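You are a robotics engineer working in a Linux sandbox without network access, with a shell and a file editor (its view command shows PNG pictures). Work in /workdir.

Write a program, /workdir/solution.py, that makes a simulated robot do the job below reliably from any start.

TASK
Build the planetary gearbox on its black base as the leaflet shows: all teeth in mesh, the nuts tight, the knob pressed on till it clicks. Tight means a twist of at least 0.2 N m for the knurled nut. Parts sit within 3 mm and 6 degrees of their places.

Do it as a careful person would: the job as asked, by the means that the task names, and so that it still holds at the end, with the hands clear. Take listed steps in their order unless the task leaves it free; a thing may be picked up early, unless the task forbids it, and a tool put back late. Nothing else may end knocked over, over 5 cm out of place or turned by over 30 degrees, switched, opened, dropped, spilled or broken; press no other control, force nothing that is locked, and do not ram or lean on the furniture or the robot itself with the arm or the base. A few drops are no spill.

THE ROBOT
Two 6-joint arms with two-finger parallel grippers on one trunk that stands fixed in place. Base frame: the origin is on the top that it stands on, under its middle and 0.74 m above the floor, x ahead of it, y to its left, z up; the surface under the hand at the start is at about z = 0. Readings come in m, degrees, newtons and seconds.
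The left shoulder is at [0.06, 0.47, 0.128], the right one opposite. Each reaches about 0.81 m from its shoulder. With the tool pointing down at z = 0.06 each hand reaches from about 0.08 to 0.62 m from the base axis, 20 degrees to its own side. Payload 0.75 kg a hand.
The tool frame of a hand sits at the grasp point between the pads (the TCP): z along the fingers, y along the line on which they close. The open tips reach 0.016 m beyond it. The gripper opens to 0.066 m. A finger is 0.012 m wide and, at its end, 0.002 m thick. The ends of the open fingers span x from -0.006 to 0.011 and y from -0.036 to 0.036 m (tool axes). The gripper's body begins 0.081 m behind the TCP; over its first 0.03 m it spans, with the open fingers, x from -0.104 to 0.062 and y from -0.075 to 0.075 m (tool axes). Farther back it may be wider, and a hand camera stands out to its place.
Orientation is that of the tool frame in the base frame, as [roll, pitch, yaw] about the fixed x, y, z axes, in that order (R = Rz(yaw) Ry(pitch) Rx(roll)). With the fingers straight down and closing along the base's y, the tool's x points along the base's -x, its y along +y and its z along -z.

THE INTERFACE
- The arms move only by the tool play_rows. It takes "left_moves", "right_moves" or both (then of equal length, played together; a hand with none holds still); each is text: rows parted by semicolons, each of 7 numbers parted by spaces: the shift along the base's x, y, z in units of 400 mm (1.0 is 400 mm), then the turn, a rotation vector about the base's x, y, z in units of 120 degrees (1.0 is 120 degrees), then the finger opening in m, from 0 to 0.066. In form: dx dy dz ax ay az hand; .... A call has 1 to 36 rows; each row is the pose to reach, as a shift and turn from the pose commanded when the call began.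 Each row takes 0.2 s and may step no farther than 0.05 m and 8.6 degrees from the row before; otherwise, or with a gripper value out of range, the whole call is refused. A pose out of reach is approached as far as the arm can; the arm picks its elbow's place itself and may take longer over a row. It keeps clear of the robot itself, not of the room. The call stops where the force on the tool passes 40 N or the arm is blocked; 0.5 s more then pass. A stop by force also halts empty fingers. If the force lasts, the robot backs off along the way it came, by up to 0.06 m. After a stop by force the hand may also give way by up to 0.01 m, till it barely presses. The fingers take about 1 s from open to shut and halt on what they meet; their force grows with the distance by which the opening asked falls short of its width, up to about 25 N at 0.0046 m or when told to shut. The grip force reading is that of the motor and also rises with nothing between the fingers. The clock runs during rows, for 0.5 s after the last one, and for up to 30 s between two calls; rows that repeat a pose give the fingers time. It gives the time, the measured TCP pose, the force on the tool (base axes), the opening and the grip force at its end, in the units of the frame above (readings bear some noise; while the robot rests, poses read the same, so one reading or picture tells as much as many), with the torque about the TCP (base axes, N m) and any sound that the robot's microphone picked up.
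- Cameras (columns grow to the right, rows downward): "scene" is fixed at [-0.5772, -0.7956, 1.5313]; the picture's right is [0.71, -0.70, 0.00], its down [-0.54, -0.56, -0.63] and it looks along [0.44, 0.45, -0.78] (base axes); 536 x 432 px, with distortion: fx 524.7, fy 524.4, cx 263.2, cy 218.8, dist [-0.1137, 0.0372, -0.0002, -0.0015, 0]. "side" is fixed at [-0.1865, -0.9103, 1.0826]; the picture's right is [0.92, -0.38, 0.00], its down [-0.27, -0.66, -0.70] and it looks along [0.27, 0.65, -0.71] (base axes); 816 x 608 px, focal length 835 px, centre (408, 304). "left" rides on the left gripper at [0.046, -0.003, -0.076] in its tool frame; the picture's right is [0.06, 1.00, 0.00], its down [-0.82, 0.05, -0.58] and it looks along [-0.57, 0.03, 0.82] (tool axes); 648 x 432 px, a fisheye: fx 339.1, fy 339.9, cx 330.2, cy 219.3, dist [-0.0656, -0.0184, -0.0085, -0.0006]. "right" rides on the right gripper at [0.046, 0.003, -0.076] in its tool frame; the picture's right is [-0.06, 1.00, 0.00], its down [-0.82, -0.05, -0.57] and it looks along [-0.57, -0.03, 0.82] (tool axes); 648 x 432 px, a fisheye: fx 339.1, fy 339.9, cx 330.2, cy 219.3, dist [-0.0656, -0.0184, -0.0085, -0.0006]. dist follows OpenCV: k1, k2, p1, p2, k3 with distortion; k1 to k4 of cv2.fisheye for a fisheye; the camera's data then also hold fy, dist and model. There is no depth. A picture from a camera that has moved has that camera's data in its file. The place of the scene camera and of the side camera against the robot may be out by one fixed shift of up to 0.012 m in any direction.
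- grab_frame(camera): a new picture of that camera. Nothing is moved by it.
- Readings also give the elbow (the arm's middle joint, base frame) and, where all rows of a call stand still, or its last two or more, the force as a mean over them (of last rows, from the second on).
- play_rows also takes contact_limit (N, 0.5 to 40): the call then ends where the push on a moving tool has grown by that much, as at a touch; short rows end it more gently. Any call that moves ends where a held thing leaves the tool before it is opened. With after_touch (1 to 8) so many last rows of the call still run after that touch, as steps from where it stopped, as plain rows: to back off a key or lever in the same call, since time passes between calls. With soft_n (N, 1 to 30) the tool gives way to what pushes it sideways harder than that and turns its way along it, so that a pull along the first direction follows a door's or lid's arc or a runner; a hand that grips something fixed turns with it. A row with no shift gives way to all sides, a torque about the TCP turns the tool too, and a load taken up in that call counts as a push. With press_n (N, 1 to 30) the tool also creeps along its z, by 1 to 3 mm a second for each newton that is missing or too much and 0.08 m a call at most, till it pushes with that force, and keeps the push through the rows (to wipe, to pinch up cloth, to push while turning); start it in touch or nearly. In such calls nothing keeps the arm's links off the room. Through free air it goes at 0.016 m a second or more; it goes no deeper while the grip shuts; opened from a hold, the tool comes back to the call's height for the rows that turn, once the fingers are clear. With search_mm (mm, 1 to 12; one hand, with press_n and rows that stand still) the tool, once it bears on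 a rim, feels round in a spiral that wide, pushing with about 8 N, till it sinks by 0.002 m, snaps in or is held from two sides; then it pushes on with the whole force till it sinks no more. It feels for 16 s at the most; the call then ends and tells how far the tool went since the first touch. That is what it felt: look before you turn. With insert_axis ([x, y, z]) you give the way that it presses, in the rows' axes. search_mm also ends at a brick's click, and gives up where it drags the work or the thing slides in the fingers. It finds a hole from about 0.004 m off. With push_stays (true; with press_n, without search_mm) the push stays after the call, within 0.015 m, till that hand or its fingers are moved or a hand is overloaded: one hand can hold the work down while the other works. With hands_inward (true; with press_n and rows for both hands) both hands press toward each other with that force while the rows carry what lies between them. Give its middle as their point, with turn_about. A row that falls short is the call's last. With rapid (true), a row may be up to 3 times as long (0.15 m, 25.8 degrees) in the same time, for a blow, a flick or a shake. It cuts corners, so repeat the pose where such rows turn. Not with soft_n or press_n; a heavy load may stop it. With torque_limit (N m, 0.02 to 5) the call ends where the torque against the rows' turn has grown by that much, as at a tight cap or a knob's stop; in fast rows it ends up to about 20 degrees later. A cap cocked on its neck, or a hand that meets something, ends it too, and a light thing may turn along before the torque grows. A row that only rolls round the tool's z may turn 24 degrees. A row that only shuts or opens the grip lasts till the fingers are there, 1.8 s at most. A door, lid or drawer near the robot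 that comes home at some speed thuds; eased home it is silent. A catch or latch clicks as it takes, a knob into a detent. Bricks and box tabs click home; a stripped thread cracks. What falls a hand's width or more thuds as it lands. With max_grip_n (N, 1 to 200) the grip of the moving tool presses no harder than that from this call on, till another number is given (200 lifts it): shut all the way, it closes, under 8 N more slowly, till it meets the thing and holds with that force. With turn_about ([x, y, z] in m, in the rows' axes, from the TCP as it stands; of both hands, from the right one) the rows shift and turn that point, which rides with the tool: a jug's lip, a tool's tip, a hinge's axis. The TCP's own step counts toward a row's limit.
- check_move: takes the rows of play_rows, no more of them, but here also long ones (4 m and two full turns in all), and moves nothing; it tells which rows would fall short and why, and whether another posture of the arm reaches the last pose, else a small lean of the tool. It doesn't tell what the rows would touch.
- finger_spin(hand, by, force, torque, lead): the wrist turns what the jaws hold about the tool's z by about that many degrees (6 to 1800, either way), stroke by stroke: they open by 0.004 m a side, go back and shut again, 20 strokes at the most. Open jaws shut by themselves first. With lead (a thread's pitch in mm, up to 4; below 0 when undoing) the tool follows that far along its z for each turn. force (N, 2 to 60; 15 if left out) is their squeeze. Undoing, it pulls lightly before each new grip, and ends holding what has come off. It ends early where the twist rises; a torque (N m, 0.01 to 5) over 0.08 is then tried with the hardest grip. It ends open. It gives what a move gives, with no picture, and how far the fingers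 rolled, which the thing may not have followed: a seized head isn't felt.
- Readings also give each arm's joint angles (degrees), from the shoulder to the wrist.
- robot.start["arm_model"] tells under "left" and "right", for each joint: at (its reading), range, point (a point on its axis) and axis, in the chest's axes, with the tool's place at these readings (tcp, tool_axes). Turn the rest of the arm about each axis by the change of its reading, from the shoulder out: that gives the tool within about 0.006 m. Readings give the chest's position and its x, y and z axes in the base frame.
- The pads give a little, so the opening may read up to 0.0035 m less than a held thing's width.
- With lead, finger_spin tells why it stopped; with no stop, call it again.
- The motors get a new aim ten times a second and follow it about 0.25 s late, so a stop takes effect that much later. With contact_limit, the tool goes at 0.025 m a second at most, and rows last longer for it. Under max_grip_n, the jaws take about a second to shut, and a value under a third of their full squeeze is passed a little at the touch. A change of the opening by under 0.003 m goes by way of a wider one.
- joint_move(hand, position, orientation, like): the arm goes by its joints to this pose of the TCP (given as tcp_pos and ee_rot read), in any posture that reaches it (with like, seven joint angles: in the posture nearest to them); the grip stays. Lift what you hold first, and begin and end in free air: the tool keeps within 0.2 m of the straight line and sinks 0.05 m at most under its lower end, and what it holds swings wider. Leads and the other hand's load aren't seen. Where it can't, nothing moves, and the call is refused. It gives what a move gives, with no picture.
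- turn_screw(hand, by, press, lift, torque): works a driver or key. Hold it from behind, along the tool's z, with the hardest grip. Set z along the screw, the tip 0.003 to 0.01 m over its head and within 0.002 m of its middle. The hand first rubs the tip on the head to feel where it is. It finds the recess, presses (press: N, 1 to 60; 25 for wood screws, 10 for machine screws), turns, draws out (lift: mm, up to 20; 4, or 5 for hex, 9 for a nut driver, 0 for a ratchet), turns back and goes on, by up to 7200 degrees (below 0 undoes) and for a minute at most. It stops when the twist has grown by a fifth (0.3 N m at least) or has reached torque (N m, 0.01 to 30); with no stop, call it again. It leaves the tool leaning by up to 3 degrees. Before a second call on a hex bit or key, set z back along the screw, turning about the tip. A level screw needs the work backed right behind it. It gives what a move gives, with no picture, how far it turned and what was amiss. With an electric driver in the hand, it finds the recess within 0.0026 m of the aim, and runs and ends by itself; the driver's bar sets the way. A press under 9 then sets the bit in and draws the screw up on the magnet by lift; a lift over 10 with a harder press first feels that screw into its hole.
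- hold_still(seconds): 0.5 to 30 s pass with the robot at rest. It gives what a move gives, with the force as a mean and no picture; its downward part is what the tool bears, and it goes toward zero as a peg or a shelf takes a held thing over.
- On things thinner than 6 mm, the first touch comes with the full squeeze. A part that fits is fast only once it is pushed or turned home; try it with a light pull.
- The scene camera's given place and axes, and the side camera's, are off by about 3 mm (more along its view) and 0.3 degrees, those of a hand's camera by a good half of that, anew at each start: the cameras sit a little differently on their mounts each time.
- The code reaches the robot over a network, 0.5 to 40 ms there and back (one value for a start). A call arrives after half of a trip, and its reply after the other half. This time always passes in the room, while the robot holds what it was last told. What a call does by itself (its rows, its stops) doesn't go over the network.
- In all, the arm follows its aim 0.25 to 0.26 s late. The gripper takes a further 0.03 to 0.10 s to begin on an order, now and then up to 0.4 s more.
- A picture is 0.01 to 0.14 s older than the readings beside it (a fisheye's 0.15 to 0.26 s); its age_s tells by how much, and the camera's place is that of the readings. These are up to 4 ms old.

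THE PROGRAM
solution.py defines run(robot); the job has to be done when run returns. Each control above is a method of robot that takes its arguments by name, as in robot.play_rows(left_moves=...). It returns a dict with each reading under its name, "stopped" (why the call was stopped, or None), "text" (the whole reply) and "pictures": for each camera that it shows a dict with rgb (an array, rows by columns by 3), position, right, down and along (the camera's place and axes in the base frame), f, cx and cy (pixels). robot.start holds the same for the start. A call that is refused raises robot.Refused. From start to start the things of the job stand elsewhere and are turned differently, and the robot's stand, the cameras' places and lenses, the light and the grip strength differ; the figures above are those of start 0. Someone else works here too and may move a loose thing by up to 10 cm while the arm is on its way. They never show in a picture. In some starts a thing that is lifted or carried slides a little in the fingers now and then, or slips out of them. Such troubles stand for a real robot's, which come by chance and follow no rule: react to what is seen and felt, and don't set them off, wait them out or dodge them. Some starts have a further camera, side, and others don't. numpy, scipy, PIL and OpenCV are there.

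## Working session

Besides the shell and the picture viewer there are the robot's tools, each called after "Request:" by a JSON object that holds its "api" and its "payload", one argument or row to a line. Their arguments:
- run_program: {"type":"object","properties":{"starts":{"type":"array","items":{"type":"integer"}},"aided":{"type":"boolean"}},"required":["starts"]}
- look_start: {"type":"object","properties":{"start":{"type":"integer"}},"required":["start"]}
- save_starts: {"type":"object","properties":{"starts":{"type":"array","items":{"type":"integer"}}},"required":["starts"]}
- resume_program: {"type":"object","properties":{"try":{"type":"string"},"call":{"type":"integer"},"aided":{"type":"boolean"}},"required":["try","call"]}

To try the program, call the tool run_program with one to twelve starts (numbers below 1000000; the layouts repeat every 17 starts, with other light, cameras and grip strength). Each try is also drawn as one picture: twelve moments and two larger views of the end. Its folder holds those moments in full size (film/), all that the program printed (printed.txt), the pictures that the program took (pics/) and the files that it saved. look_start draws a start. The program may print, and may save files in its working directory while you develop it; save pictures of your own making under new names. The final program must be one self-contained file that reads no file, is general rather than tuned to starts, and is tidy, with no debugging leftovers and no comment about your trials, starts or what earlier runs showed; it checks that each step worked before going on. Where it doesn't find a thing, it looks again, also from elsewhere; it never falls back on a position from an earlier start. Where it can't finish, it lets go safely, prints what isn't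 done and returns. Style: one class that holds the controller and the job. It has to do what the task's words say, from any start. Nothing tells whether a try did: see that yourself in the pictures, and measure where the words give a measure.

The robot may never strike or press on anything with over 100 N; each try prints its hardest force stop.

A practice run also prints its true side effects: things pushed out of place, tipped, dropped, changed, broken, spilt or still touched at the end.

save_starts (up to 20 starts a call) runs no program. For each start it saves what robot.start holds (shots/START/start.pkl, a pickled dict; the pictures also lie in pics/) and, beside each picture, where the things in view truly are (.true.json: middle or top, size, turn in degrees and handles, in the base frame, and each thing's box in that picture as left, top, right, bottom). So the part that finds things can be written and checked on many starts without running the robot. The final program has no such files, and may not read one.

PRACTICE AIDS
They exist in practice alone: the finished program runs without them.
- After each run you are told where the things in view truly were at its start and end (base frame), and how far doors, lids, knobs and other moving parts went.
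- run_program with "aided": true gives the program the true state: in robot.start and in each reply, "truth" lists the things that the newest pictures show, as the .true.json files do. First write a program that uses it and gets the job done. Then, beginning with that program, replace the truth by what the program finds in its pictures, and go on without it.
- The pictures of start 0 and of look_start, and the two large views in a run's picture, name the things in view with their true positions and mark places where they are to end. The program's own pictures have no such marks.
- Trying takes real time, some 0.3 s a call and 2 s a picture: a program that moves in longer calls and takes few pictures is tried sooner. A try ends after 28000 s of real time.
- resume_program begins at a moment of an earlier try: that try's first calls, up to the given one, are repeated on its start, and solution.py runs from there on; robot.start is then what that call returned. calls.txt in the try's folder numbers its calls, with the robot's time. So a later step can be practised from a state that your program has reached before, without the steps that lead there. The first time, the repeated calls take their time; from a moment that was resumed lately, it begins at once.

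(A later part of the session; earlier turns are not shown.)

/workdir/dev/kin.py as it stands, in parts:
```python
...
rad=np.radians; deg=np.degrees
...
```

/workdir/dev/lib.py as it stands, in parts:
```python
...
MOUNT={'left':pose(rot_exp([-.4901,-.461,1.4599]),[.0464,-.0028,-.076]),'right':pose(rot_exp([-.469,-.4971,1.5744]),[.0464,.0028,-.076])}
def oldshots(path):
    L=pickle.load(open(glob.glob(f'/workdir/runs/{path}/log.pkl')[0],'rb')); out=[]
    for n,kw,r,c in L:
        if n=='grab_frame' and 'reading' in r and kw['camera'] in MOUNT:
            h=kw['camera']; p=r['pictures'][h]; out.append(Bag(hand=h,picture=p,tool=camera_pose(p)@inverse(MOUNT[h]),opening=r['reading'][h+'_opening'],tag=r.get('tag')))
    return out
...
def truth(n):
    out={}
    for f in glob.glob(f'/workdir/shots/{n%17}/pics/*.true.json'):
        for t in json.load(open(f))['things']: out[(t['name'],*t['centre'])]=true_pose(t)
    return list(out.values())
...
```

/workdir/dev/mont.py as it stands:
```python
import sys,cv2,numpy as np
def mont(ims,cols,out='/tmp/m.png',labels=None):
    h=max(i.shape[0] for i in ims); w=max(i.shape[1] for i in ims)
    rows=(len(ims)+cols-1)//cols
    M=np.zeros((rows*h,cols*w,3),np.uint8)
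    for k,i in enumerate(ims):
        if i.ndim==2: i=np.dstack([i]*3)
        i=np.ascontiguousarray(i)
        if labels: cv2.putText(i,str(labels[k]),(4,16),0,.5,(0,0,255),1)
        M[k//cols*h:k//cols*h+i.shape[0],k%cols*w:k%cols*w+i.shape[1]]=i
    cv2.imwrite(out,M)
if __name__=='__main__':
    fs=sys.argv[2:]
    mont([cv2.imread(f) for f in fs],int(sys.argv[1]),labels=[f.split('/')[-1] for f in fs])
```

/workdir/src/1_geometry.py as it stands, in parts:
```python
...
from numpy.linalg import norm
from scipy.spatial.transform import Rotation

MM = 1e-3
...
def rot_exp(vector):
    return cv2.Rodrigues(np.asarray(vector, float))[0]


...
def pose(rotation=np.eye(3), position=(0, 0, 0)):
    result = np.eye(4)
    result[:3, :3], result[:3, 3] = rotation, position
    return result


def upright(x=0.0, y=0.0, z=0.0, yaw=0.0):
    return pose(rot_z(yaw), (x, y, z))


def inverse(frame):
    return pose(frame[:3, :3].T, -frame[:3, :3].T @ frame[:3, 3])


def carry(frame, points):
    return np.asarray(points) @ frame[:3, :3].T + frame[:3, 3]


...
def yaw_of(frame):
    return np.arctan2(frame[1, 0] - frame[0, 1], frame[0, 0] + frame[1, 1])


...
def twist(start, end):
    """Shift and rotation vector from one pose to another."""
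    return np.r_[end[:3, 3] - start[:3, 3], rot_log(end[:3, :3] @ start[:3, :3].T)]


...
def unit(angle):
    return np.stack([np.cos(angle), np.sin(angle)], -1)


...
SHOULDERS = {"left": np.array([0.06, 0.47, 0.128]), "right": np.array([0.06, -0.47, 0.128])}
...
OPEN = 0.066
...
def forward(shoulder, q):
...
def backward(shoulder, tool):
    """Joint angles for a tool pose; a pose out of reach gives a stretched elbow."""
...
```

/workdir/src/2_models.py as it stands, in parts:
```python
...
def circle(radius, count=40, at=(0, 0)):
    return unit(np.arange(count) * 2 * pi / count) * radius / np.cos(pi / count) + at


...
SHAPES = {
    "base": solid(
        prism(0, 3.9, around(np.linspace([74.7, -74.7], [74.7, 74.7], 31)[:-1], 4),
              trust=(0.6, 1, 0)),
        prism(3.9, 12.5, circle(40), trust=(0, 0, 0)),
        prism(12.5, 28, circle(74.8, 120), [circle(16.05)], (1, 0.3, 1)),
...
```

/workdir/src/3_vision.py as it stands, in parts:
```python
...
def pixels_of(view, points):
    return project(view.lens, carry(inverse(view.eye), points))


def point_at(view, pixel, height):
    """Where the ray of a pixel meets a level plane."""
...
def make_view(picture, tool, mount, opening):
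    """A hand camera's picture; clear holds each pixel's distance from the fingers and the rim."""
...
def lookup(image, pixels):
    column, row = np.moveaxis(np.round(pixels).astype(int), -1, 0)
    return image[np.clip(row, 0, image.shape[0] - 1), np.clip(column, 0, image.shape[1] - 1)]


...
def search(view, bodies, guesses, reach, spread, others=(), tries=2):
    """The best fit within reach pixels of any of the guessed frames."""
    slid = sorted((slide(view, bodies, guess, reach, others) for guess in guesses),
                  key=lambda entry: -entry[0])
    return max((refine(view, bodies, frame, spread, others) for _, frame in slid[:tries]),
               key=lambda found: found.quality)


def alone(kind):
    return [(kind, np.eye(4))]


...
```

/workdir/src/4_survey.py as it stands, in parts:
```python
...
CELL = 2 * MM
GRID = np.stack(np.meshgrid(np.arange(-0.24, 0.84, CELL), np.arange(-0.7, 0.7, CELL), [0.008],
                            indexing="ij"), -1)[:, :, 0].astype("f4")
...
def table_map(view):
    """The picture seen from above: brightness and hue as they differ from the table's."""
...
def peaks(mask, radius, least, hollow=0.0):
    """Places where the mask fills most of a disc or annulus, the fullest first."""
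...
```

```bash
cd /workdir && cat >> src/4_survey.py <<'EOF'
def fit_joint_errors(sightings):
    """The error of each arm's joint readings, and the base's pose, that explain the sightings.

    A sighting is (hand, joint angles as read, the base's pose in the tool frame).
    """
    def errors(x):
        return dict(zip(SHOULDERS, x[3:].reshape(2, 6)))

    def misfit(x):
        base = upright(x[0], x[1], 0, x[2])
        rows = [twist(base, forward(SHOULDERS[hand], q + errors(x)[hand]) @ seen)
                / np.r_[[MM] * 3, rad([0.25] * 3)] for hand, q, seen in sightings]
        return np.concatenate(rows + [e / rad([1, 1, 1, 2, 2, 2]) for e in errors(x).values()])

    hand, q, seen = sightings[0]
    first = forward(SHOULDERS[hand], q) @ seen
    x = least_squares(misfit, np.r_[first[:2, 3], yaw_of(first), np.zeros(12)], loss="soft_l1").x
    return errors(x), upright(x[0], x[1], 0, x[2])


EOF
sed -i 's/^from scipy.spatial.transform import Rotation/from scipy.optimize import least_squares\nfrom scipy.spatial.transform import Rotation/' src/1_geometry.py
cat > /tmp/a.py <<'EOF'
exec(open('/workdir/dev/lib.py').read())
out=pickle.load(open('/tmp/base.pkl','rb')); ALL={}; OBS=[]
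for n in (0,1,2,3,5,6,7,9,12,16):
    S=oldshots(f'010_start{n}'); sg=[]
    for h in MOUNT:
        s=[x for x in S if x.hand==h]
        sg+=[(h,backward(SHOULDERS[h],x.tool),inverse(x.tool)@b.pose) for x,b in zip(s[4:6],out[n,h][1])]
    E,base=fit_joint_errors(sg); print(n,base[:2,3]*1e3,deg(yaw_of(base)).round(2),deg(E['left']),deg(E['right']))
    ALL[n]=E,base,{h:out[n,h][0] for h in MOUNT}
    for i,x in enumerate(S):
        q=backward(SHOULDERS[x.hand],x.tool)
        v=make_view(x.picture,forward(SHOULDERS[x.hand],q+E[x.hand]),out[n,x.hand][0],OPEN); top=table_map(v)
        for k,T in truth(n)+[('base',base)]:
            if norm(T[:2,3]-v.eye[:2,3])>.4 or lookup(v.clear,pixels_of(v,T[:3,3]))<20: continue
            f=search(v,alone(k),[T],18,(30,30,10,2,2,10))
            a=np.arange(3)*2*pi/3
            pts={'bush':(15,16),'planet':(8.5,16),'sun':(10,16),'ring':(52,24),'cover':(35,6),'nut':(8.5,16),'output carrier':(15,19),'middle carrier':(15,23),'base':(40,28)}[k]
            P=[point_at(v,pixels_of(v,p),.008) for p in carry(f.pose,np.c_[unit(a)*pts[0],[pts[1]]*3]*MM)]
            ij=np.round((np.array(P)[:,:2]-GRID[0,0,:2])/CELL).astype(int).T
            OBS.append(Bag(n=n,i=i,h=x.hand,q=q,k=k,T=T,seen=inverse(v.tool)@f.pose,f=f,err=twist(T,f.pose),col=[np.median(m[ij[0],ij[1]]) for m in(top.light,top.hue,top.vivid,top.warm)]))
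pickle.dump((ALL,OBS),open('/tmp/cal.pkl','wb'))
for k in SHAPES:
    O=[o for o in OBS if o.k==k]
    if O: print(k,len(O),'q',np.percentile([o.f.quality for o in O],[2,10,50]),'err',np.median([o.T[:3,:3].T@o.err[:3] for o in O],0)*1e3,deg(np.median([o.err[5] for o in O])).round(1),np.percentile([norm(o.err[:2]) for o in O],[50,90])*1e3,'col',*np.percentile([o.col for o in O],[3,50,97],axis=0).T)
EOF
OMP_NUM_THREADS=1 python /tmp/a.py
```

```text
0 [202.23 -53.27] -0.4 [-0.33  0.29 -0.77  0.78 -2.04  0.93] [ 0.48  0.52 -0.25 -2.27  0.08 -0.7 ]
1 [347.82  50.94] -0.28 [-0.05  0.16 -0.36  1.44  0.51 -4.22] [-0.5   0.12 -0.16  2.08  0.15 -2.58]
2 [350.89 -52.23] -0.72 [-0.43  0.14 -0.37  0.38 -1.44 -0.99] [-0.57  0.61 -1.36  0.66  1.29  0.01]
3 [346.95 -48.85] -0.36 [ 0.4  -0.18 -0.14 -0.6   0.32 -2.29] [-0.64  0.14 -0.21  0.69  1.29  1.64]
5 [350.43 -51.23] -0.36 [ 0.29  0.18 -0.81 -0.66 -0.51  0.2 ] [ 0.43  0.57 -0.79 -1.54  0.53  1.86]
6 [341.79   2.08] 0.93 [ 1.12  0.04 -1.17 -0.4   4.86  4.67] [ 0.83 -0.02 -0.25  0.03  0.25  2.96]
7 [341.51 -48.54] -0.51 [-1.43  0.16 -0.13  3.8   1.15  1.74] [-0.85  0.31 -0.47  2.1   2.94  1.81]
9 [350.74 -45.37] 1.05 [ 2.45 -0.22 -0.31 -2.71  3.54  3.69] [-0.17 -0.34 -0.4   2.58 -2.24 -3.46]
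12 [341.9  -48.31] 0.33 [ 0.14  0.34 -0.52  0.59  3.26  0.85] [ 0.72  0.51 -0.69 -0.69  1.11  1.25]
16 [359.05 -47.1 ] 0.33 [ 0.29  0.2  -0.45  1.33 -1.34  1.07] [-1.03 -0.01 -0.46  3.64 -3.7   1.56]
base 49 q [0.6  0.61 0.67] err [-0.33  0.07  0.21] -0.0 [0.84 2.89] col [-1.04 -0.95 -0.8 ] [16.07 23.59 30.37] [0.07 0.1  0.13] [0.08 0.12 0.15]
bush 43 q [0.6  0.64 0.71] err [ 1.44  1.26 -8.77] 0.0 [ 8.2  17.74] col [-0.6  -0.39  0.2 ] [36.61 38.65 46.02] [0.53 0.96 1.02] [0.58 1.1  1.17]
output carrier 45 q [0.5  0.52 0.59] err [-0.66 -1.68 -2.  ] -0.1 [ 5.71 12.15] col [-0.54 -0.41 -0.24] [107.09 113.5  116.34] [0.37 0.53 0.61] [0.04 0.07 0.1 ]
middle carrier 38 q [0.5  0.51 0.6 ] err [-3.27  0.74 -3.51] -0.1 [ 6.37 12.36] col [-0.44 -0.33 -0.07] [29.23 35.04 38.9 ] [0.89 1.2  1.4 ] [1.01 1.38 1.6 ]
ring 87 q [0.51 0.53 0.61] err [-0.29 -1.01 -1.83] -0.2 [ 5.58 11.69] col [-0.53 -0.37 -0.2 ] [-145.13 -142.69 -138.66] [0.46 0.63 0.69] [-0.79 -0.72 -0.52]
planet 257 q [0.37 0.47 0.61] err [ 0.45 -1.19  7.04] -0.1 [ 6.5 11.5] col [0.12 0.31 0.43] [23.53 34.7  48.6 ] [0.05 0.15 0.21] [0.06 0.17 0.24]
sun 40 q [0.43 0.45 0.58] err [ 0.18  0.29 -0.34] -0.2 [5.77 8.77] col [-0.39 -0.27 -0.11] [46.89 48.88 51.49] [0.74 1.05 1.35] [0.81 1.14 1.46]
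cover 39 q [0.5  0.55 0.67] err [ 0.75 -0.7  -1.07] -0.2 [5.5  9.68] col [-0.02  0.09  0.3 ] [28.44 31.64 33.18] [0.12 0.16 0.18] [0.13 0.19 0.2 ]
nut 123 q [0.3  0.34 0.44] err [ 0.16 -0.79 -6.49] 0.0 [ 7.39 15.46] col [-0.18 -0.    0.38] [23.12 32.73 36.22] [0.1  0.17 0.19] [0.11 0.19 0.22]
```

```bash
cd /workdir && cat > /tmp/a.py <<'EOF'
exec(open('/workdir/dev/lib.py').read())
ALL,OBS=pickle.load(open('/tmp/cal.pkl','rb'))
def sag(q):
    a=q[1]+q[2]; T=forward(np.zeros(3),np.r_[0,q[1:]]); e=.06*np.cos(q[1])+.3*np.sin(q[1])
    return np.array([0,(e+.22*np.sin(a)+.05*T[0,2])/.3,np.sin(a)+.2*T[0,2],0,T[0,2],0])
for mode in (0,1):
  X=[];R=[]
  for n in ALL:
    for h in MOUNT:
        O=[o for o in OBS if o.n==n and o.h==h and o.k!='base' and o.f.quality>.4]; m=ALL[n][2][h]
        def res(x):
            out=[]
            for o in O:
                eye=forward(SHOULDERS[h],o.q+x[:6]+mode*x[6:]*sag(o.q))@m; c=[0,0,SHAPES[o.k].height*.7]
                a=carry(inverse(eye)@o.T,c); b=carry(inverse(m)@o.seen,c); out.append((a-b*norm(a)/norm(b))/MM)
            return np.r_[np.concatenate(out),x/rad(3)]
        r=least_squares(res,np.zeros(12),loss='soft_l1'); X.append(deg(r.x)); R.append(np.median(norm(r.fun[:-12].reshape(-1,3),axis=1)))
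  X=np.array(X); print(mode,'mean',X.mean(0),'\n sd',X.std(0),'\n res',np.array(R))
EOF
OMP_NUM_THREADS=1 python /tmp/a.py
```

```text
0 mean [-0.1  -0.11  0.06  0.55 -0.07  0.23  0.    0.    0.    0.    0.    0.  ] 
 sd [0.73 1.15 1.48 1.67 2.65 2.25 0.   0.   0.   0.   0.   0.  ] 
 res [1.79 0.9  0.78 0.66 1.26 0.72 0.55 1.4  1.14 0.63 3.13 0.76 1.13 3.19 2.84 3.58 3.39 0.94 1.71 2.91]
1 mean [-0.11 -0.18  0.18  0.55 -0.09  0.23  0.    0.08 -0.11  0.   -0.06  0.  ] 
 sd [0.72 1.66 1.04 1.66 2.86 2.26 0.   0.49 1.82 0.   0.28 0.  ] 
 res [1.7  0.82 0.73 0.71 1.18 0.41 0.44 1.42 1.1  0.68 3.2  0.72 1.03 3.11 2.78 3.46 3.25 0.96 1.73 2.78]
```

```bash
cd /workdir && cat > /tmp/a.py <<'EOF'
exec(open('/workdir/dev/lib.py').read())
ALL,OBS=pickle.load(open('/tmp/cal.pkl','rb'))
def A(h,q,x): return pose(forward(SHOULDERS[h],q+x[:6])[:3,:3],forward(SHOULDERS[h],q+x[6:])[:3,3])
def B(h,q,x): return forward(SHOULDERS[h],q+x[:6])@pose(rot_exp(x[6:9]),x[9:]*.2)
def C(h,q,x): return pose(position=SHOULDERS[h])@pose(rot_exp(x[6:9]),x[9:]*.2)@forward(np.zeros(3),q+x[:6])
for mode in (A,B,C):
  X=[];R=[]
  for n in ALL:
    for h in MOUNT:
        O=[o for o in OBS if o.n==n and o.h==h and o.k!='base' and o.f.quality>.4]; m=ALL[n][2][h]
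        def res(x):
            out=[]; E={o.i:o.q for o in O}; E={i:inverse(mode(h,q,x)@m) for i,q in E.items()}
            for o in O:
                c=[0,0,SHAPES[o.k].height*.7]
                a=carry(E[o.i]@o.T,c); b=carry(inverse(m)@o.seen,c); out.append((a-b*norm(a)/norm(b))/MM)
            return np.r_[np.concatenate(out),x/rad(3)]
        r=least_squares(res,np.zeros(12),loss='soft_l1'); X.append(deg(r.x)); R.append(np.median(norm(r.fun[:-12].reshape(-1,3),axis=1)))
  X=np.array(X); print(mode.__name__,'mean',X.mean(0),'\n sd',X.std(0),'\n res',np.array(R))
  print(X[[10,13,14,15,16,19]])
EOF
OMP_NUM_THREADS=1 python /tmp/a.py
```

```text
A mean [-0.3  -0.06 -0.06  0.55  0.    0.08  0.07 -0.17  0.1   0.31 -0.18  0.  ] 
 sd [0.72 0.93 0.93 1.75 0.67 2.33 0.8  0.96 1.38 1.57 2.23 0.  ] 
 res [1.96 0.86 0.67 0.68 1.28 0.69 0.55 1.05 1.14 0.65 3.08 0.76 1.18 3.12 2.21 3.35 3.32 1.   1.58 2.93]
[[ 0.4   1.39  1.39  0.05  0.84  4.11  0.37  0.49 -1.69  1.51  3.91  0.  ]
 [-1.23  0.93  0.93  2.28  0.76  1.51 -0.72 -0.06 -0.25 -0.45  1.72  0.  ]
 [ 0.62  1.11  1.11 -2.98  0.85  2.37  1.89  0.73 -1.51 -1.98  3.29  0.  ]
 [-1.69 -1.61 -1.61  2.22 -0.83 -4.58  1.38 -2.24  2.88  0.66 -4.05  0.  ]
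 [ 0.32  1.4   1.4   0.67  0.82  0.63  0.98  1.48 -2.43 -0.12  3.25  0.  ]
 [-1.31 -2.16 -2.16  3.79 -1.11  1.15  0.05 -2.47  3.27  3.53 -4.94  0.  ]]
B mean [-0.12 -0.13 -0.05  0.46  0.23  0.1  -0.05 -0.16  0.1  -0.27  0.16  0.14] 
 sd [0.66 0.99 1.73 2.16 2.75 1.12 0.66 1.23 1.12 1.21 1.09 0.74] 
 res [1.9  0.82 0.64 0.66 1.16 0.53 0.45 1.19 1.09 0.53 3.12 0.74 1.08 2.77 2.13 3.5  3.16 1.12 1.6  2.51]
[[ 0.43  0.7  -2.6   0.77  1.96  2.18  0.99  3.45  2.18  2.8   0.66  1.1 ]
 [-1.22  0.2  -1.68  1.34  4.15  0.73 -0.88 -0.12  0.72 -1.19 -0.94  1.82]
 [ 1.21  1.09 -3.02 -4.82  3.95  1.17 -1.59  1.23  1.2   0.73  4.17  1.39]
 [ 0.08 -2.3   3.76  3.68 -4.34 -1.44  1.46 -1.14 -1.43 -0.45 -1.16 -1.14]
 [ 0.61  1.29 -1.76  0.58  3.36  0.44 -0.01  0.74  0.44 -0.67  0.02 -0.76]
 [-0.4  -2.47  3.71  4.37 -7.77  0.82  0.67  1.09  0.82  2.44 -0.17 -0.68]]
C mean [-0.05  0.09  0.06  0.5  -0.16  0.29  0.07 -0.08 -0.05  0.05 -0.07  0.19] 
 sd [0.26 0.48 0.31 1.67 1.92 2.33 0.18 0.38 0.26 1.86 0.59 0.5 ] 
 res [0.76 0.37 0.28 0.41 0.6  0.53 0.23 0.62 0.49 0.57 0.6  0.52 0.46 0.71 0.49 0.47 0.39 0.63 0.56 0.47]
[[ 0.09 -0.19  0.27 -0.15  3.36  4.67 -0.29 -0.05  0.09  3.45  0.65  0.33]
 [-0.18  0.36  0.41  1.94  2.03  1.71  0.16 -0.33 -0.18  2.45 -1.05  0.63]
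 [ 0.44 -0.28  0.31 -2.98  2.54  3.2   0.09  0.16  0.44  2.96  1.38  0.79]
 [-0.22 -0.58 -0.22  2.07 -2.98 -2.96 -0.06  0.66 -0.22 -2.97 -1.04  0.16]
 [ 0.03  0.36  0.34  0.27  2.45  1.2   0.07 -0.38  0.03  2.93 -0.21  0.82]
 [-0.54 -0.23  0.1   3.51 -4.2   1.67  0.34  0.15 -0.54 -3.5  -0.67 -0.15]]
```

```bash
cd /workdir && python - <<'EOF'
s=open('src/4_survey.py').read()
i=s.index('def fit_joint_errors')
s=s[:i]+'''def fit_arm_errors(sightings):
    """The base's pose, and for each arm its joints' zero errors and a shift, from sightings.

    A sighting is (hand, joint angles as read, the base's pose in the tool frame).
    """
    usual = np.r_[rad([0.3, 0.3, 0.3, 3, 3, 3]), [0.01] * 3]

    def unpack(x):
        return upright(x[0], x[1], 0, x[2]), dict(zip(SHOULDERS, x[3:].reshape(2, 9)))

    def misfit(x):
        base, errors = unpack(x)
        rows = [error / usual for error in errors.values()]
        for hand, q, seen in sightings:
            tool = forward(SHOULDERS[hand] + errors[hand][6:], q + errors[hand][:6])
            rows.append(twist(base, tool @ seen) / np.r_[[MM] * 3, rad([0.25] * 3)])
        return np.concatenate(rows)

    first = forward(SHOULDERS[sightings[0][0]], sightings[0][1]) @ sightings[0][2]
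    guess = np.r_[first[:2, 3], yaw_of(first), np.zeros(18)]
    return unpack(least_squares(misfit, guess, loss="soft_l1", f_scale=2).x)


'''
open('src/4_survey.py','w').write(s)
EOF
cat > /tmp/a.py <<'EOF'
exec(open('/workdir/dev/lib.py').read())
out=pickle.load(open('/tmp/base.pkl','rb')); ALL={}; OBS=[]; GAM=float(sys.argv[1])
for n in (0,1,2,3,5,6,7,9,12,16):
    S=oldshots(f'010_start{n}'); sg=[]
    for h in MOUNT:
        s=[x for x in S if x.hand==h]
        sg+=[(h,backward(SHOULDERS[h],x.tool),inverse(x.tool)@b.pose) for x,b in zip(s[4:6],out[n,h][1])]
    base,E=fit_arm_errors(sg)
    if GAM==1: print(n,base[:2,3]*1e3,deg(yaw_of(base)).round(2),*[f'{deg(E[h][:6]).round(1)} {(E[h][6:]*1e3).round()}' for h in E])
    ALL[n]=E,base,{h:out[n,h][0] for h in MOUNT}; O=[]
    for i,x in enumerate(S):
        q=backward(SHOULDERS[x.hand],x.tool)
        v=make_view(x.picture,forward(SHOULDERS[x.hand]+E[x.hand][6:],q+E[x.hand][:6]),out[n,x.hand][0],OPEN)
        v.image=cv2.GaussianBlur(((x.picture['rgb']/160.)**GAM*160).astype('f4'),(0,0),.7)
        for k,T in truth(n):
            if norm(T[:2,3]-v.eye[:2,3])>.4 or lookup(v.clear,pixels_of(v,T[:3,3]))<20: continue
            f=search(v,alone(k),[T],18,(30,30,10,2,2,10))
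            O.append(Bag(n=n,i=i,h=x.hand,q=q,k=k,T=T,f=f,err=twist(T,f.pose)))
    m=np.median([o.err[:2] for o in O],0)
    for o in O: o.err[:2]-=m
    OBS+=O
if GAM==1: pickle.dump((ALL,OBS),open('/tmp/cal.pkl','wb'))
for k in SHAPES:
    O=[o for o in OBS if o.k==k]
    if O: print(GAM,k,len(O),'q',np.percentile([o.f.quality for o in O],[2,10,50]),'z',np.percentile([o.err[2] for o in O],[10,50,90])*1e3,'xy',np.percentile([norm(o.err[:2]) for o in O],[50,90])*1e3,'tilt',deg(np.percentile([norm(o.err[3:5]) for o in O],[50,90])))
EOF
export OMP_NUM_THREADS=1; python /tmp/a.py 2.2 > /tmp/o2 & python /tmp/a.py 1; wait; cat /tmp/o2
```

```text
0 [203.21 -53.95] -0.46 [-0.1  0.  -0.   0.8 -2.5  1.2] [ 0. -3.  2.] [ 0.1  0.1  0.  -2.3  0.2 -1. ] [-0.  3. -1.]
1 [346.52  52.44] 0.05 [ 0.   0.1  0.   1.5  0.2 -4.4] [-2.  0.  2.] [-0.1  0.1  0.   2.1  0.1 -2.5] [ 2. -0.  0.]
2 [350.66 -50.14] -0.12 [-0.   0.1 -0.   0.4 -1.7 -1.2] [-5. -0.  1.] [-0.1  0.2  0.   0.7  0.4 -0.1] [5. 0. 5.]
3 [345.  -48.7] -0.2 [ 0.1  0.   0.  -0.6 -0.  -2.7] [-2.  2.  2.] [-0.1  0.1  0.   0.7  1.1  2. ] [ 2. -2.  1.]
5 [349.81 -53.5 ] -0.7 [ 0.   0.1 -0.  -0.7 -1.2  0.3] [ 2. -1.  4.] [ 0.   0.2  0.  -1.5  0.1  1.8] [-2.  1.  2.]
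6 [341.44  -2.76] -0.1 [ 0.   0.1  0.  -0.4  3.6  4.7] [8. 2. 7.] [ 0.1  0.1  0.   0.  -0.2  3.2] [-8. -2.  2.]
7 [343.03 -43.28] 0.58 [-0.1  0.1  0.   3.8  1.   1.9] [-9. -1.  1.] [-0.   0.2  0.   2.2  2.6  1.6] [9. 1. 2.]
9 [345.59 -50.51] 0.02 [ 0.2  0.2  0.  -2.7  2.7  2.6] [9. 6. 4.] [-0.1  0.1 -0.   2.5 -3.2 -2.5] [-9. -6.  4.]
12 [341.91 -50.59] -0.12 [0.  0.1 0.  0.6 3.  1.1] [ 3. -2.  2.] [ 0.   0.1  0.  -0.7  0.8  1. ] [-3.  2.  2.]
16 [356.86 -45.05] 0.65 [ 0.1  0.1 -0.   1.4 -1.7  0.6] [-3.  2.  2.] [-0.1  0.  -0.   3.6 -4.2  2. ] [ 3. -2.  2.]
1.0 bush 43 q [0.6  0.64 0.71] z [-14.75  -9.01  -3.58] xy [ 7.71 17.02] tilt [1.14 2.02]
1.0 output carrier 46 q [0.5  0.53 0.59] z [-4.2  -2.25  1.33] xy [2.19 5.89] tilt [0.76 1.64]
1.0 middle carrier 39 q [0.48 0.5  0.6 ] z [-7.32 -3.6   0.29] xy [2.84 6.88] tilt [0.94 1.98]
1.0 ring 87 q [0.51 0.53 0.61] z [-4.45 -1.78  0.03] xy [3.06 6.39] tilt [0.49 0.91]
1.0 planet 258 q [0.37 0.47 0.61] z [ 2.98  7.08 11.76] xy [3.81 8.52] tilt [1.66 5.26]
1.0 sun 40 q [0.43 0.45 0.58] z [-3.42 -0.4   3.3 ] xy [3.15 6.02] tilt [0.69 1.46]
1.0 cover 38 q [0.5  0.55 0.67] z [-3.82 -0.75  1.09] xy [2.5  4.04] tilt [0.65 1.3 ]
1.0 nut 123 q [0.3  0.34 0.45] z [-13.43  -6.07   7.38] xy [ 5.5  11.93] tilt [1.22 2.47]
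2.2 bush 43 q [0.66 0.69 0.76] z [-9.93 -6.17 -2.91] xy [ 5.12 10.09] tilt [0.74 2.47]
2.2 output carrier 46 q [0.59 0.63 0.68] z [-3.67 -1.75  1.16] xy [2.26 5.01] tilt [0.81 1.56]
2.2 middle carrier 39 q [0.58 0.59 0.65] z [-4.2  -1.54  0.96] xy [2.43 4.69] tilt [0.91 1.56]
2.2 ring 87 q [0.62 0.65 0.71] z [-3.29 -1.13  0.67] xy [2.84 6.38] tilt [0.37 0.71]
2.2 planet 258 q [0.5 0.6 0.7] z [ 4.46  8.42 13.91] xy [ 4.6  10.57] tilt [1.81 5.22]
2.2 sun 40 q [0.55 0.59 0.68] z [-0.58  3.81  8.89] xy [3.91 7.81] tilt [0.86 1.49]
2.2 cover 38 q [0.63 0.7  0.77] z [-2.93  0.1   2.12] xy [2.22 3.77] tilt [0.58 1.22]
2.2 nut 123 q [0.37 0.45 0.58] z [-12.31  -4.81   8.69] xy [ 5.24 12.69] tilt [1.29 2.37]
```

```bash
cd /workdir && cat >> src/2_models.py <<'EOF'
# period: the turn (degrees) after which a part looks the same; hue: its range against the
# table's colour, None for white and steel; patch: the outer and inner radius (mm) that it fills.
LOOKS = {
    "ring": Bag(period=120, hue=(-170, -115), patch=(57, 42)),
    "output carrier": Bag(period=120, hue=(85, 145), patch=(20, 0)),
    "middle carrier": Bag(period=120, hue=(21, 44), patch=(20, 0)),
    "bush": Bag(period=0, hue=(27, 52), patch=(20, 0)),
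    "sun": Bag(period=30, hue=(42, 68), patch=(16, 0)),
    "knob": Bag(period=0, hue=(-20, 20), patch=(22, 0)),
    "cover": Bag(period=120, hue=None, patch=(14, 0)),
    "planet": Bag(period=30, hue=None, patch=(14, 0)),
    "nut": Bag(period=0, hue=None, patch=(14, 0)),
}


def turns_of(kind, step):
    """Turns about the part's axis, step degrees apart, that cover all its looks."""
    return [upright(yaw=yaw) for yaw in rad(np.arange(0, LOOKS[kind].period or 1, step))]


EOF
cat >> src/4_survey.py <<'EOF'
def measure_room(views, base):
    """Where the table's surface ends: at the wall, and before that at the leaflet's foot."""
    votes = np.zeros(GRID.shape[:2])
    for view in views:
        top = table_map(view)
        bare = cv2.morphologyEx((top.vivid < 0.12).astype("u1"), cv2.MORPH_OPEN, np.ones((9, 9)))
        votes += top.seen * np.where(bare, 2, -1)
    xs, ys = GRID[:, 0, 0], GRID[0, :, 1]
    beyond, ahead = xs > base[0, 3] + 0.09, abs(ys - base[1, 3]) < 0.42
    bare = np.sign(votes[beyond][:, ahead])
    ends = xs[beyond][np.cumsum(np.where(bare > 0, 1, -0.2), axis=0).argmax(0)]
    foot, wall = np.percentile(ends, [25, 80])
    leaflet = ys[ahead][median_filter(ends, 41) <= (foot + wall) / 2]
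    return Bag(wall=wall, foot=foot, sides=(leaflet.min(), leaflet.max()))


def colour_mask(top, hue):
    if hue:
        return (top.vivid > 0.3) & (top.hue > hue[0]) & (top.hue < hue[1])
    light, warm = (np.clip(128 + 128 * layer, 0, 255) for layer in (top.light, top.warm))
    light, warm = ((layer - cv2.medianBlur(layer.astype("u1"), 51)) / 128 for layer in (light, warm))
    return (top.vivid < 0.33) & (top.light > -0.6) & (top.warm > 0.05) & (
        (abs(light) > 0.15) | (warm > 0.07))


def overlap(a, b):
    """Whether two things, each with a kind and a pose, claim the same room."""
    small, large = sorted((a, b), key=lambda thing: SHAPES[thing.kind].radius)
    shape = SHAPES[large.kind]
    probes = carry(inverse(large.pose) @ small.pose, np.c_[circle(8 * MM, 8), np.zeros(8)])
    return (norm(a.pose[:2, 3] - b.pose[:2, 3]) < 0.02
            or (lookup(shape.high, probes[:, :2] / shape.cell + shape.half) > 0).any())


def spot_parts(view, room, known, kinds=tuple(LOOKS)):
    """The upright parts that a view shows on the table besides the known ones."""
    top = table_map(view)
    x, y = GRID[..., 0], GRID[..., 1]
    behind = (x > room.foot) & (y > room.sides[0]) & (y < room.sides[1])
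    free = top.seen & (x < room.wall) & ~behind & (np.hypot(x, y) > 0.055)
    masks = {hue: free & colour_mask(top, hue) for hue in {LOOKS[kind].hue for kind in kinds}}
    found = []
    for kind in kinds:
        outer, inner = np.array(LOOKS[kind].patch) * MM
        mask = masks[LOOKS[kind].hue]
        for place in peaks(mask, outer, 0.4, inner)[:25]:
            foot = point_at(view, pixels_of(view, [*place, 0.008]), 0.6 * SHAPES[kind].height)
            guess = upright(*foot[:2])
            if any(norm(thing.pose[:2, 3] - foot[:2]) < 0.015 for thing in known):
                continue
            fit = search(view, alone(kind), [guess @ turn for turn in turns_of(kind, 6)],
                         min(MAP_BORDER, int(5 / view.eye[2, 3])), FLAT)
            if fit.quality > 0.25 and lookup(view.clear, pixels_of(view, fit.pose[:3, 3])) > 12:
                found.append(Bag(kind=kind, pose=fit.pose, quality=fit.quality,
                                 support=fit.support))
    return found


EOF
sed -i 's/^ON_TABLE = .*/FLAT = (30, 30, 0.2, 0.1, 0.1, 10)/' src/4_survey.py
sed -i 's/^from scipy.optimize import least_squares/from scipy.ndimage import median_filter\nfrom scipy.optimize import least_squares/' src/1_geometry.py
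cat > /tmp/a.py <<'EOF'
exec(open('/workdir/dev/lib.py').read())
ALL,_=pickle.load(open('/tmp/cal.pkl','rb')); RES={}
for n in map(int,sys.argv[2:]):
    S=oldshots(f'010_start{n}'); E,base,M=ALL[n]; t0=time.time()
    V=[make_view(x.picture,forward(SHOULDERS[x.hand]+E[x.hand][6:],backward(SHOULDERS[x.hand],x.tool)+E[x.hand][:6]),M[x.hand],OPEN) for x in S]
    room=measure_room(V,base); t1=time.time(); F=[]
    for i,v in enumerate(V):
        for f in spot_parts(v,room,[]): f.i=i; f.dist=norm(v.eye[:3,3]-f.pose[:3,3]); F.append(f)
        v.edge_maps=None
    print(n,np.array([room.wall-base[0,3],room.foot-base[0,3],*(room.sides-base[1,3])])*1e3,t1-t0,time.time()-t1)
    RES[n]=F
pickle.dump(RES,open(f'/tmp/det{sys.argv[1]}.pkl','wb'))
EOF
cat > /tmp/b.py <<'EOF'
exec(open('/workdir/dev/lib.py').read())
R={**pickle.load(open('/tmp/det0.pkl','rb')),**pickle.load(open('/tmp/det1.pkl','rb'))}
for k in LOOKS:
    best=[];fp=[]
    for n,F in R.items():
        T=[t for kk,t in truth(n) if kk==k]
        for t in T: best.append(max([f.quality for f in F if f.kind==k and norm(f.pose[:2,3]-t[:2,3])<.018],default=0))
        for f in F:
            if f.kind==k and all(norm(f.pose[:2,3]-t[:2,3])>.018 for t in T):
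                near=min(truth(n),key=lambda a:norm(a[1][:2,3]-f.pose[:2,3]))
                fp.append((round(float(f.quality),2),n,near[0][:6] if norm(near[1][:2,3]-f.pose[:2,3])<.03 else str(f.pose[:2,3])))
    print(k,np.sort(best)[:5],len(fp),sorted(fp)[::-1][:6])
EOF
export OMP_NUM_THREADS=1; python /tmp/a.py 0 0 1 2 3 5 > /tmp/o2 & python /tmp/a.py 1 6 7 9 12 16; wait; cat /tmp/o2; python /tmp/b.py
```

```text
6 [ 396.56  348.56 -215.24  214.76] 0.9802577495574951 27.90701937675476
7 [ 388.97  200.97 -180.72  241.28] 0.800222635269165 24.583662271499634
9 [ 396.41  200.41 -209.49  214.51] 0.8290846347808838 24.62515616416931
12 [ 384.09  200.09 -191.41  234.59] 0.8384294509887695 22.451246976852417
16 [ 395.14  199.14 -206.95  217.05] 0.7339439392089844 24.522207736968994
0 [ 394.79  200.79 -236.05  185.95] 1.028080701828003 24.418051719665527
1 [ 387.48  183.48 -202.44  223.56] 0.7801799774169922 21.088979244232178
2 [ 389.34  197.34 -211.86  216.14] 0.7790660858154297 24.193610668182373
3 [ 391.   197.  -211.3  214.7] 0.7287883758544922 23.608859300613403
5 [ 403.39  200.19 -216.5    81.5 ] 0.770505428314209 24.470589637756348
ring [0.53 0.54 0.55 0.57 0.57] 0 []
output carrier [0.55 0.55 0.59 0.59 0.61] 2 [(0.41, 9, 'output'), (0.33, 6, 'output')]
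middle carrier [0.   0.   0.54 0.58 0.58] 46 [(0.34, 5, '[0.67 0.69]'), (0.33, 16, '[-0.27  0.14]'), (0.32, 3, '[-0.27  0.14]'), (0.32, 2, '[0.66 0.69]'), (0.32, 0, '[0.55 0.7 ]'), (0.31, 16, '[0.66 0.7 ]')]
bush [0.53 0.61 0.63 0.65 0.7 ] 70 [(0.46, 0, '[0.56 0.69]'), (0.4, 12, '[0.7  0.69]'), (0.4, 0, '[0.56 0.69]'), (0.39, 16, '[0.61 0.68]'), (0.39, 7, '[0.69 0.7 ]'), (0.39, 3, '[0.71 0.69]')]
sun [0.43 0.46 0.52 0.56 0.57] 2 [(0.26, 1, 'bush'), (0.25, 0, 'bush')]
knob [] 63 [(0.58, 1, '[ 0.23 -0.01]'), (0.57, 5, '[0.29 0.08]'), (0.56, 1, '[ 0.24 -0.01]'), (0.55, 12, '[0.47 0.05]'), (0.54, 1, '[ 0.23 -0.01]'), (0.52, 7, '[ 0.47 -0.05]')]
cover [0.52 0.56 0.61 0.67 0.68] 103 [(0.42, 5, '[0.66 0.7 ]'), (0.39, 2, '[0.65 0.72]'), (0.39, 0, '[0.54 0.69]'), (0.38, 16, '[0.65 0.72]'), (0.38, 7, '[0.63 0.72]'), (0.37, 16, 'nut')]
planet [0.44 0.45 0.49 0.5  0.5 ] 306 [(0.63, 3, 'sun'), (0.6, 0, 'sun'), (0.57, 7, 'sun'), (0.57, 7, 'sun'), (0.56, 0, 'sun'), (0.55, 7, 'sun')]
nut [0.38 0.38 0.43 0.44 0.44] 684 [(0.56, 1, 'planet'), (0.54, 16, 'planet'), (0.54, 0, 'planet'), (0.52, 3, 'planet'), (0.51, 16, 'planet'), (0.51, 12, 'planet')]
```

```bash
cd /workdir && cat > /tmp/c.py <<'EOF'
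exec(open('/workdir/dev/lib.py').read())
ALL,_=pickle.load(open('/tmp/cal.pkl','rb')); ims=[]
R={**pickle.load(open('/tmp/det0.pkl','rb')),**pickle.load(open('/tmp/det1.pkl','rb'))}
for n,F in R.items():
    t=[t for k,t in truth(n) if k=='middle carrier'][0]
    print(n,[(f.kind[:3],round(float(f.quality),2),round(1e3*norm(f.pose[:2,3]-t[:2,3]))) for f in F if norm(f.pose[:2,3]-t[:2,3])<.04][:6])
for n in (6,5,1,0):
    S=oldshots(f'010_start{n}'); E,base,M=ALL[n]
    V=[make_view(x.picture,forward(SHOULDERS[x.hand]+E[x.hand][6:],backward(SHOULDERS[x.hand],x.tool)+E[x.hand][:6]),M[x.hand],OPEN) for x in S]
    W=[]
    for v in V:
        top=table_map(v); W.append(np.where(top.seen,top.warm,np.nan))
    W=np.nanmedian(W,0); ims.append(cv2.resize(cv2.applyColorMap(np.clip(np.nan_to_num(W,nan=1)*600+60,0,255).astype('u1'),cv2.COLORMAP_JET)[::-1,::-1],None,fx=.8,fy=.8))
mont(ims,2)
EOF
python /tmp/c.py 2>/dev/null
```

```text
0 [('mid', 0.67, 10), ('bus', 0.26, 6), ('mid', 0.64, 6), ('bus', 0.27, 21), ('mid', 0.59, 8), ('bus', 0.26, 12)]
1 [('mid', 0.6, 5), ('bus', 0.36, 18), ('mid', 0.65, 3), ('mid', 0.62, 2)]
2 [('bus', 0.34, 27), ('mid', 0.52, 5), ('bus', 0.36, 27), ('mid', 0.54, 5), ('bus', 0.25, 20)]
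3 []
5 [('mid', 0.55, 2), ('mid', 0.59, 5), ('mid', 0.55, 5)]
6 [('mid', 0.48, 8), ('mid', 0.59, 9), ('mid', 0.49, 10)]
7 []
9 [('mid', 0.59, 2), ('mid', 0.63, 2)]
12 [('pla', 0.38, 33), ('nut', 0.31, 12), ('mid', 0.5, 8), ('bus', 0.34, 22), ('mid', 0.58, 8), ('mid', 0.55, 9)]
16 [('mid', 0.56, 10), ('mid', 0.58, 11), ('mid', 0.57, 9), ('bus', 0.27, 17), ('nut', 0.29, 23), ('mid', 0.56, 11)]
```

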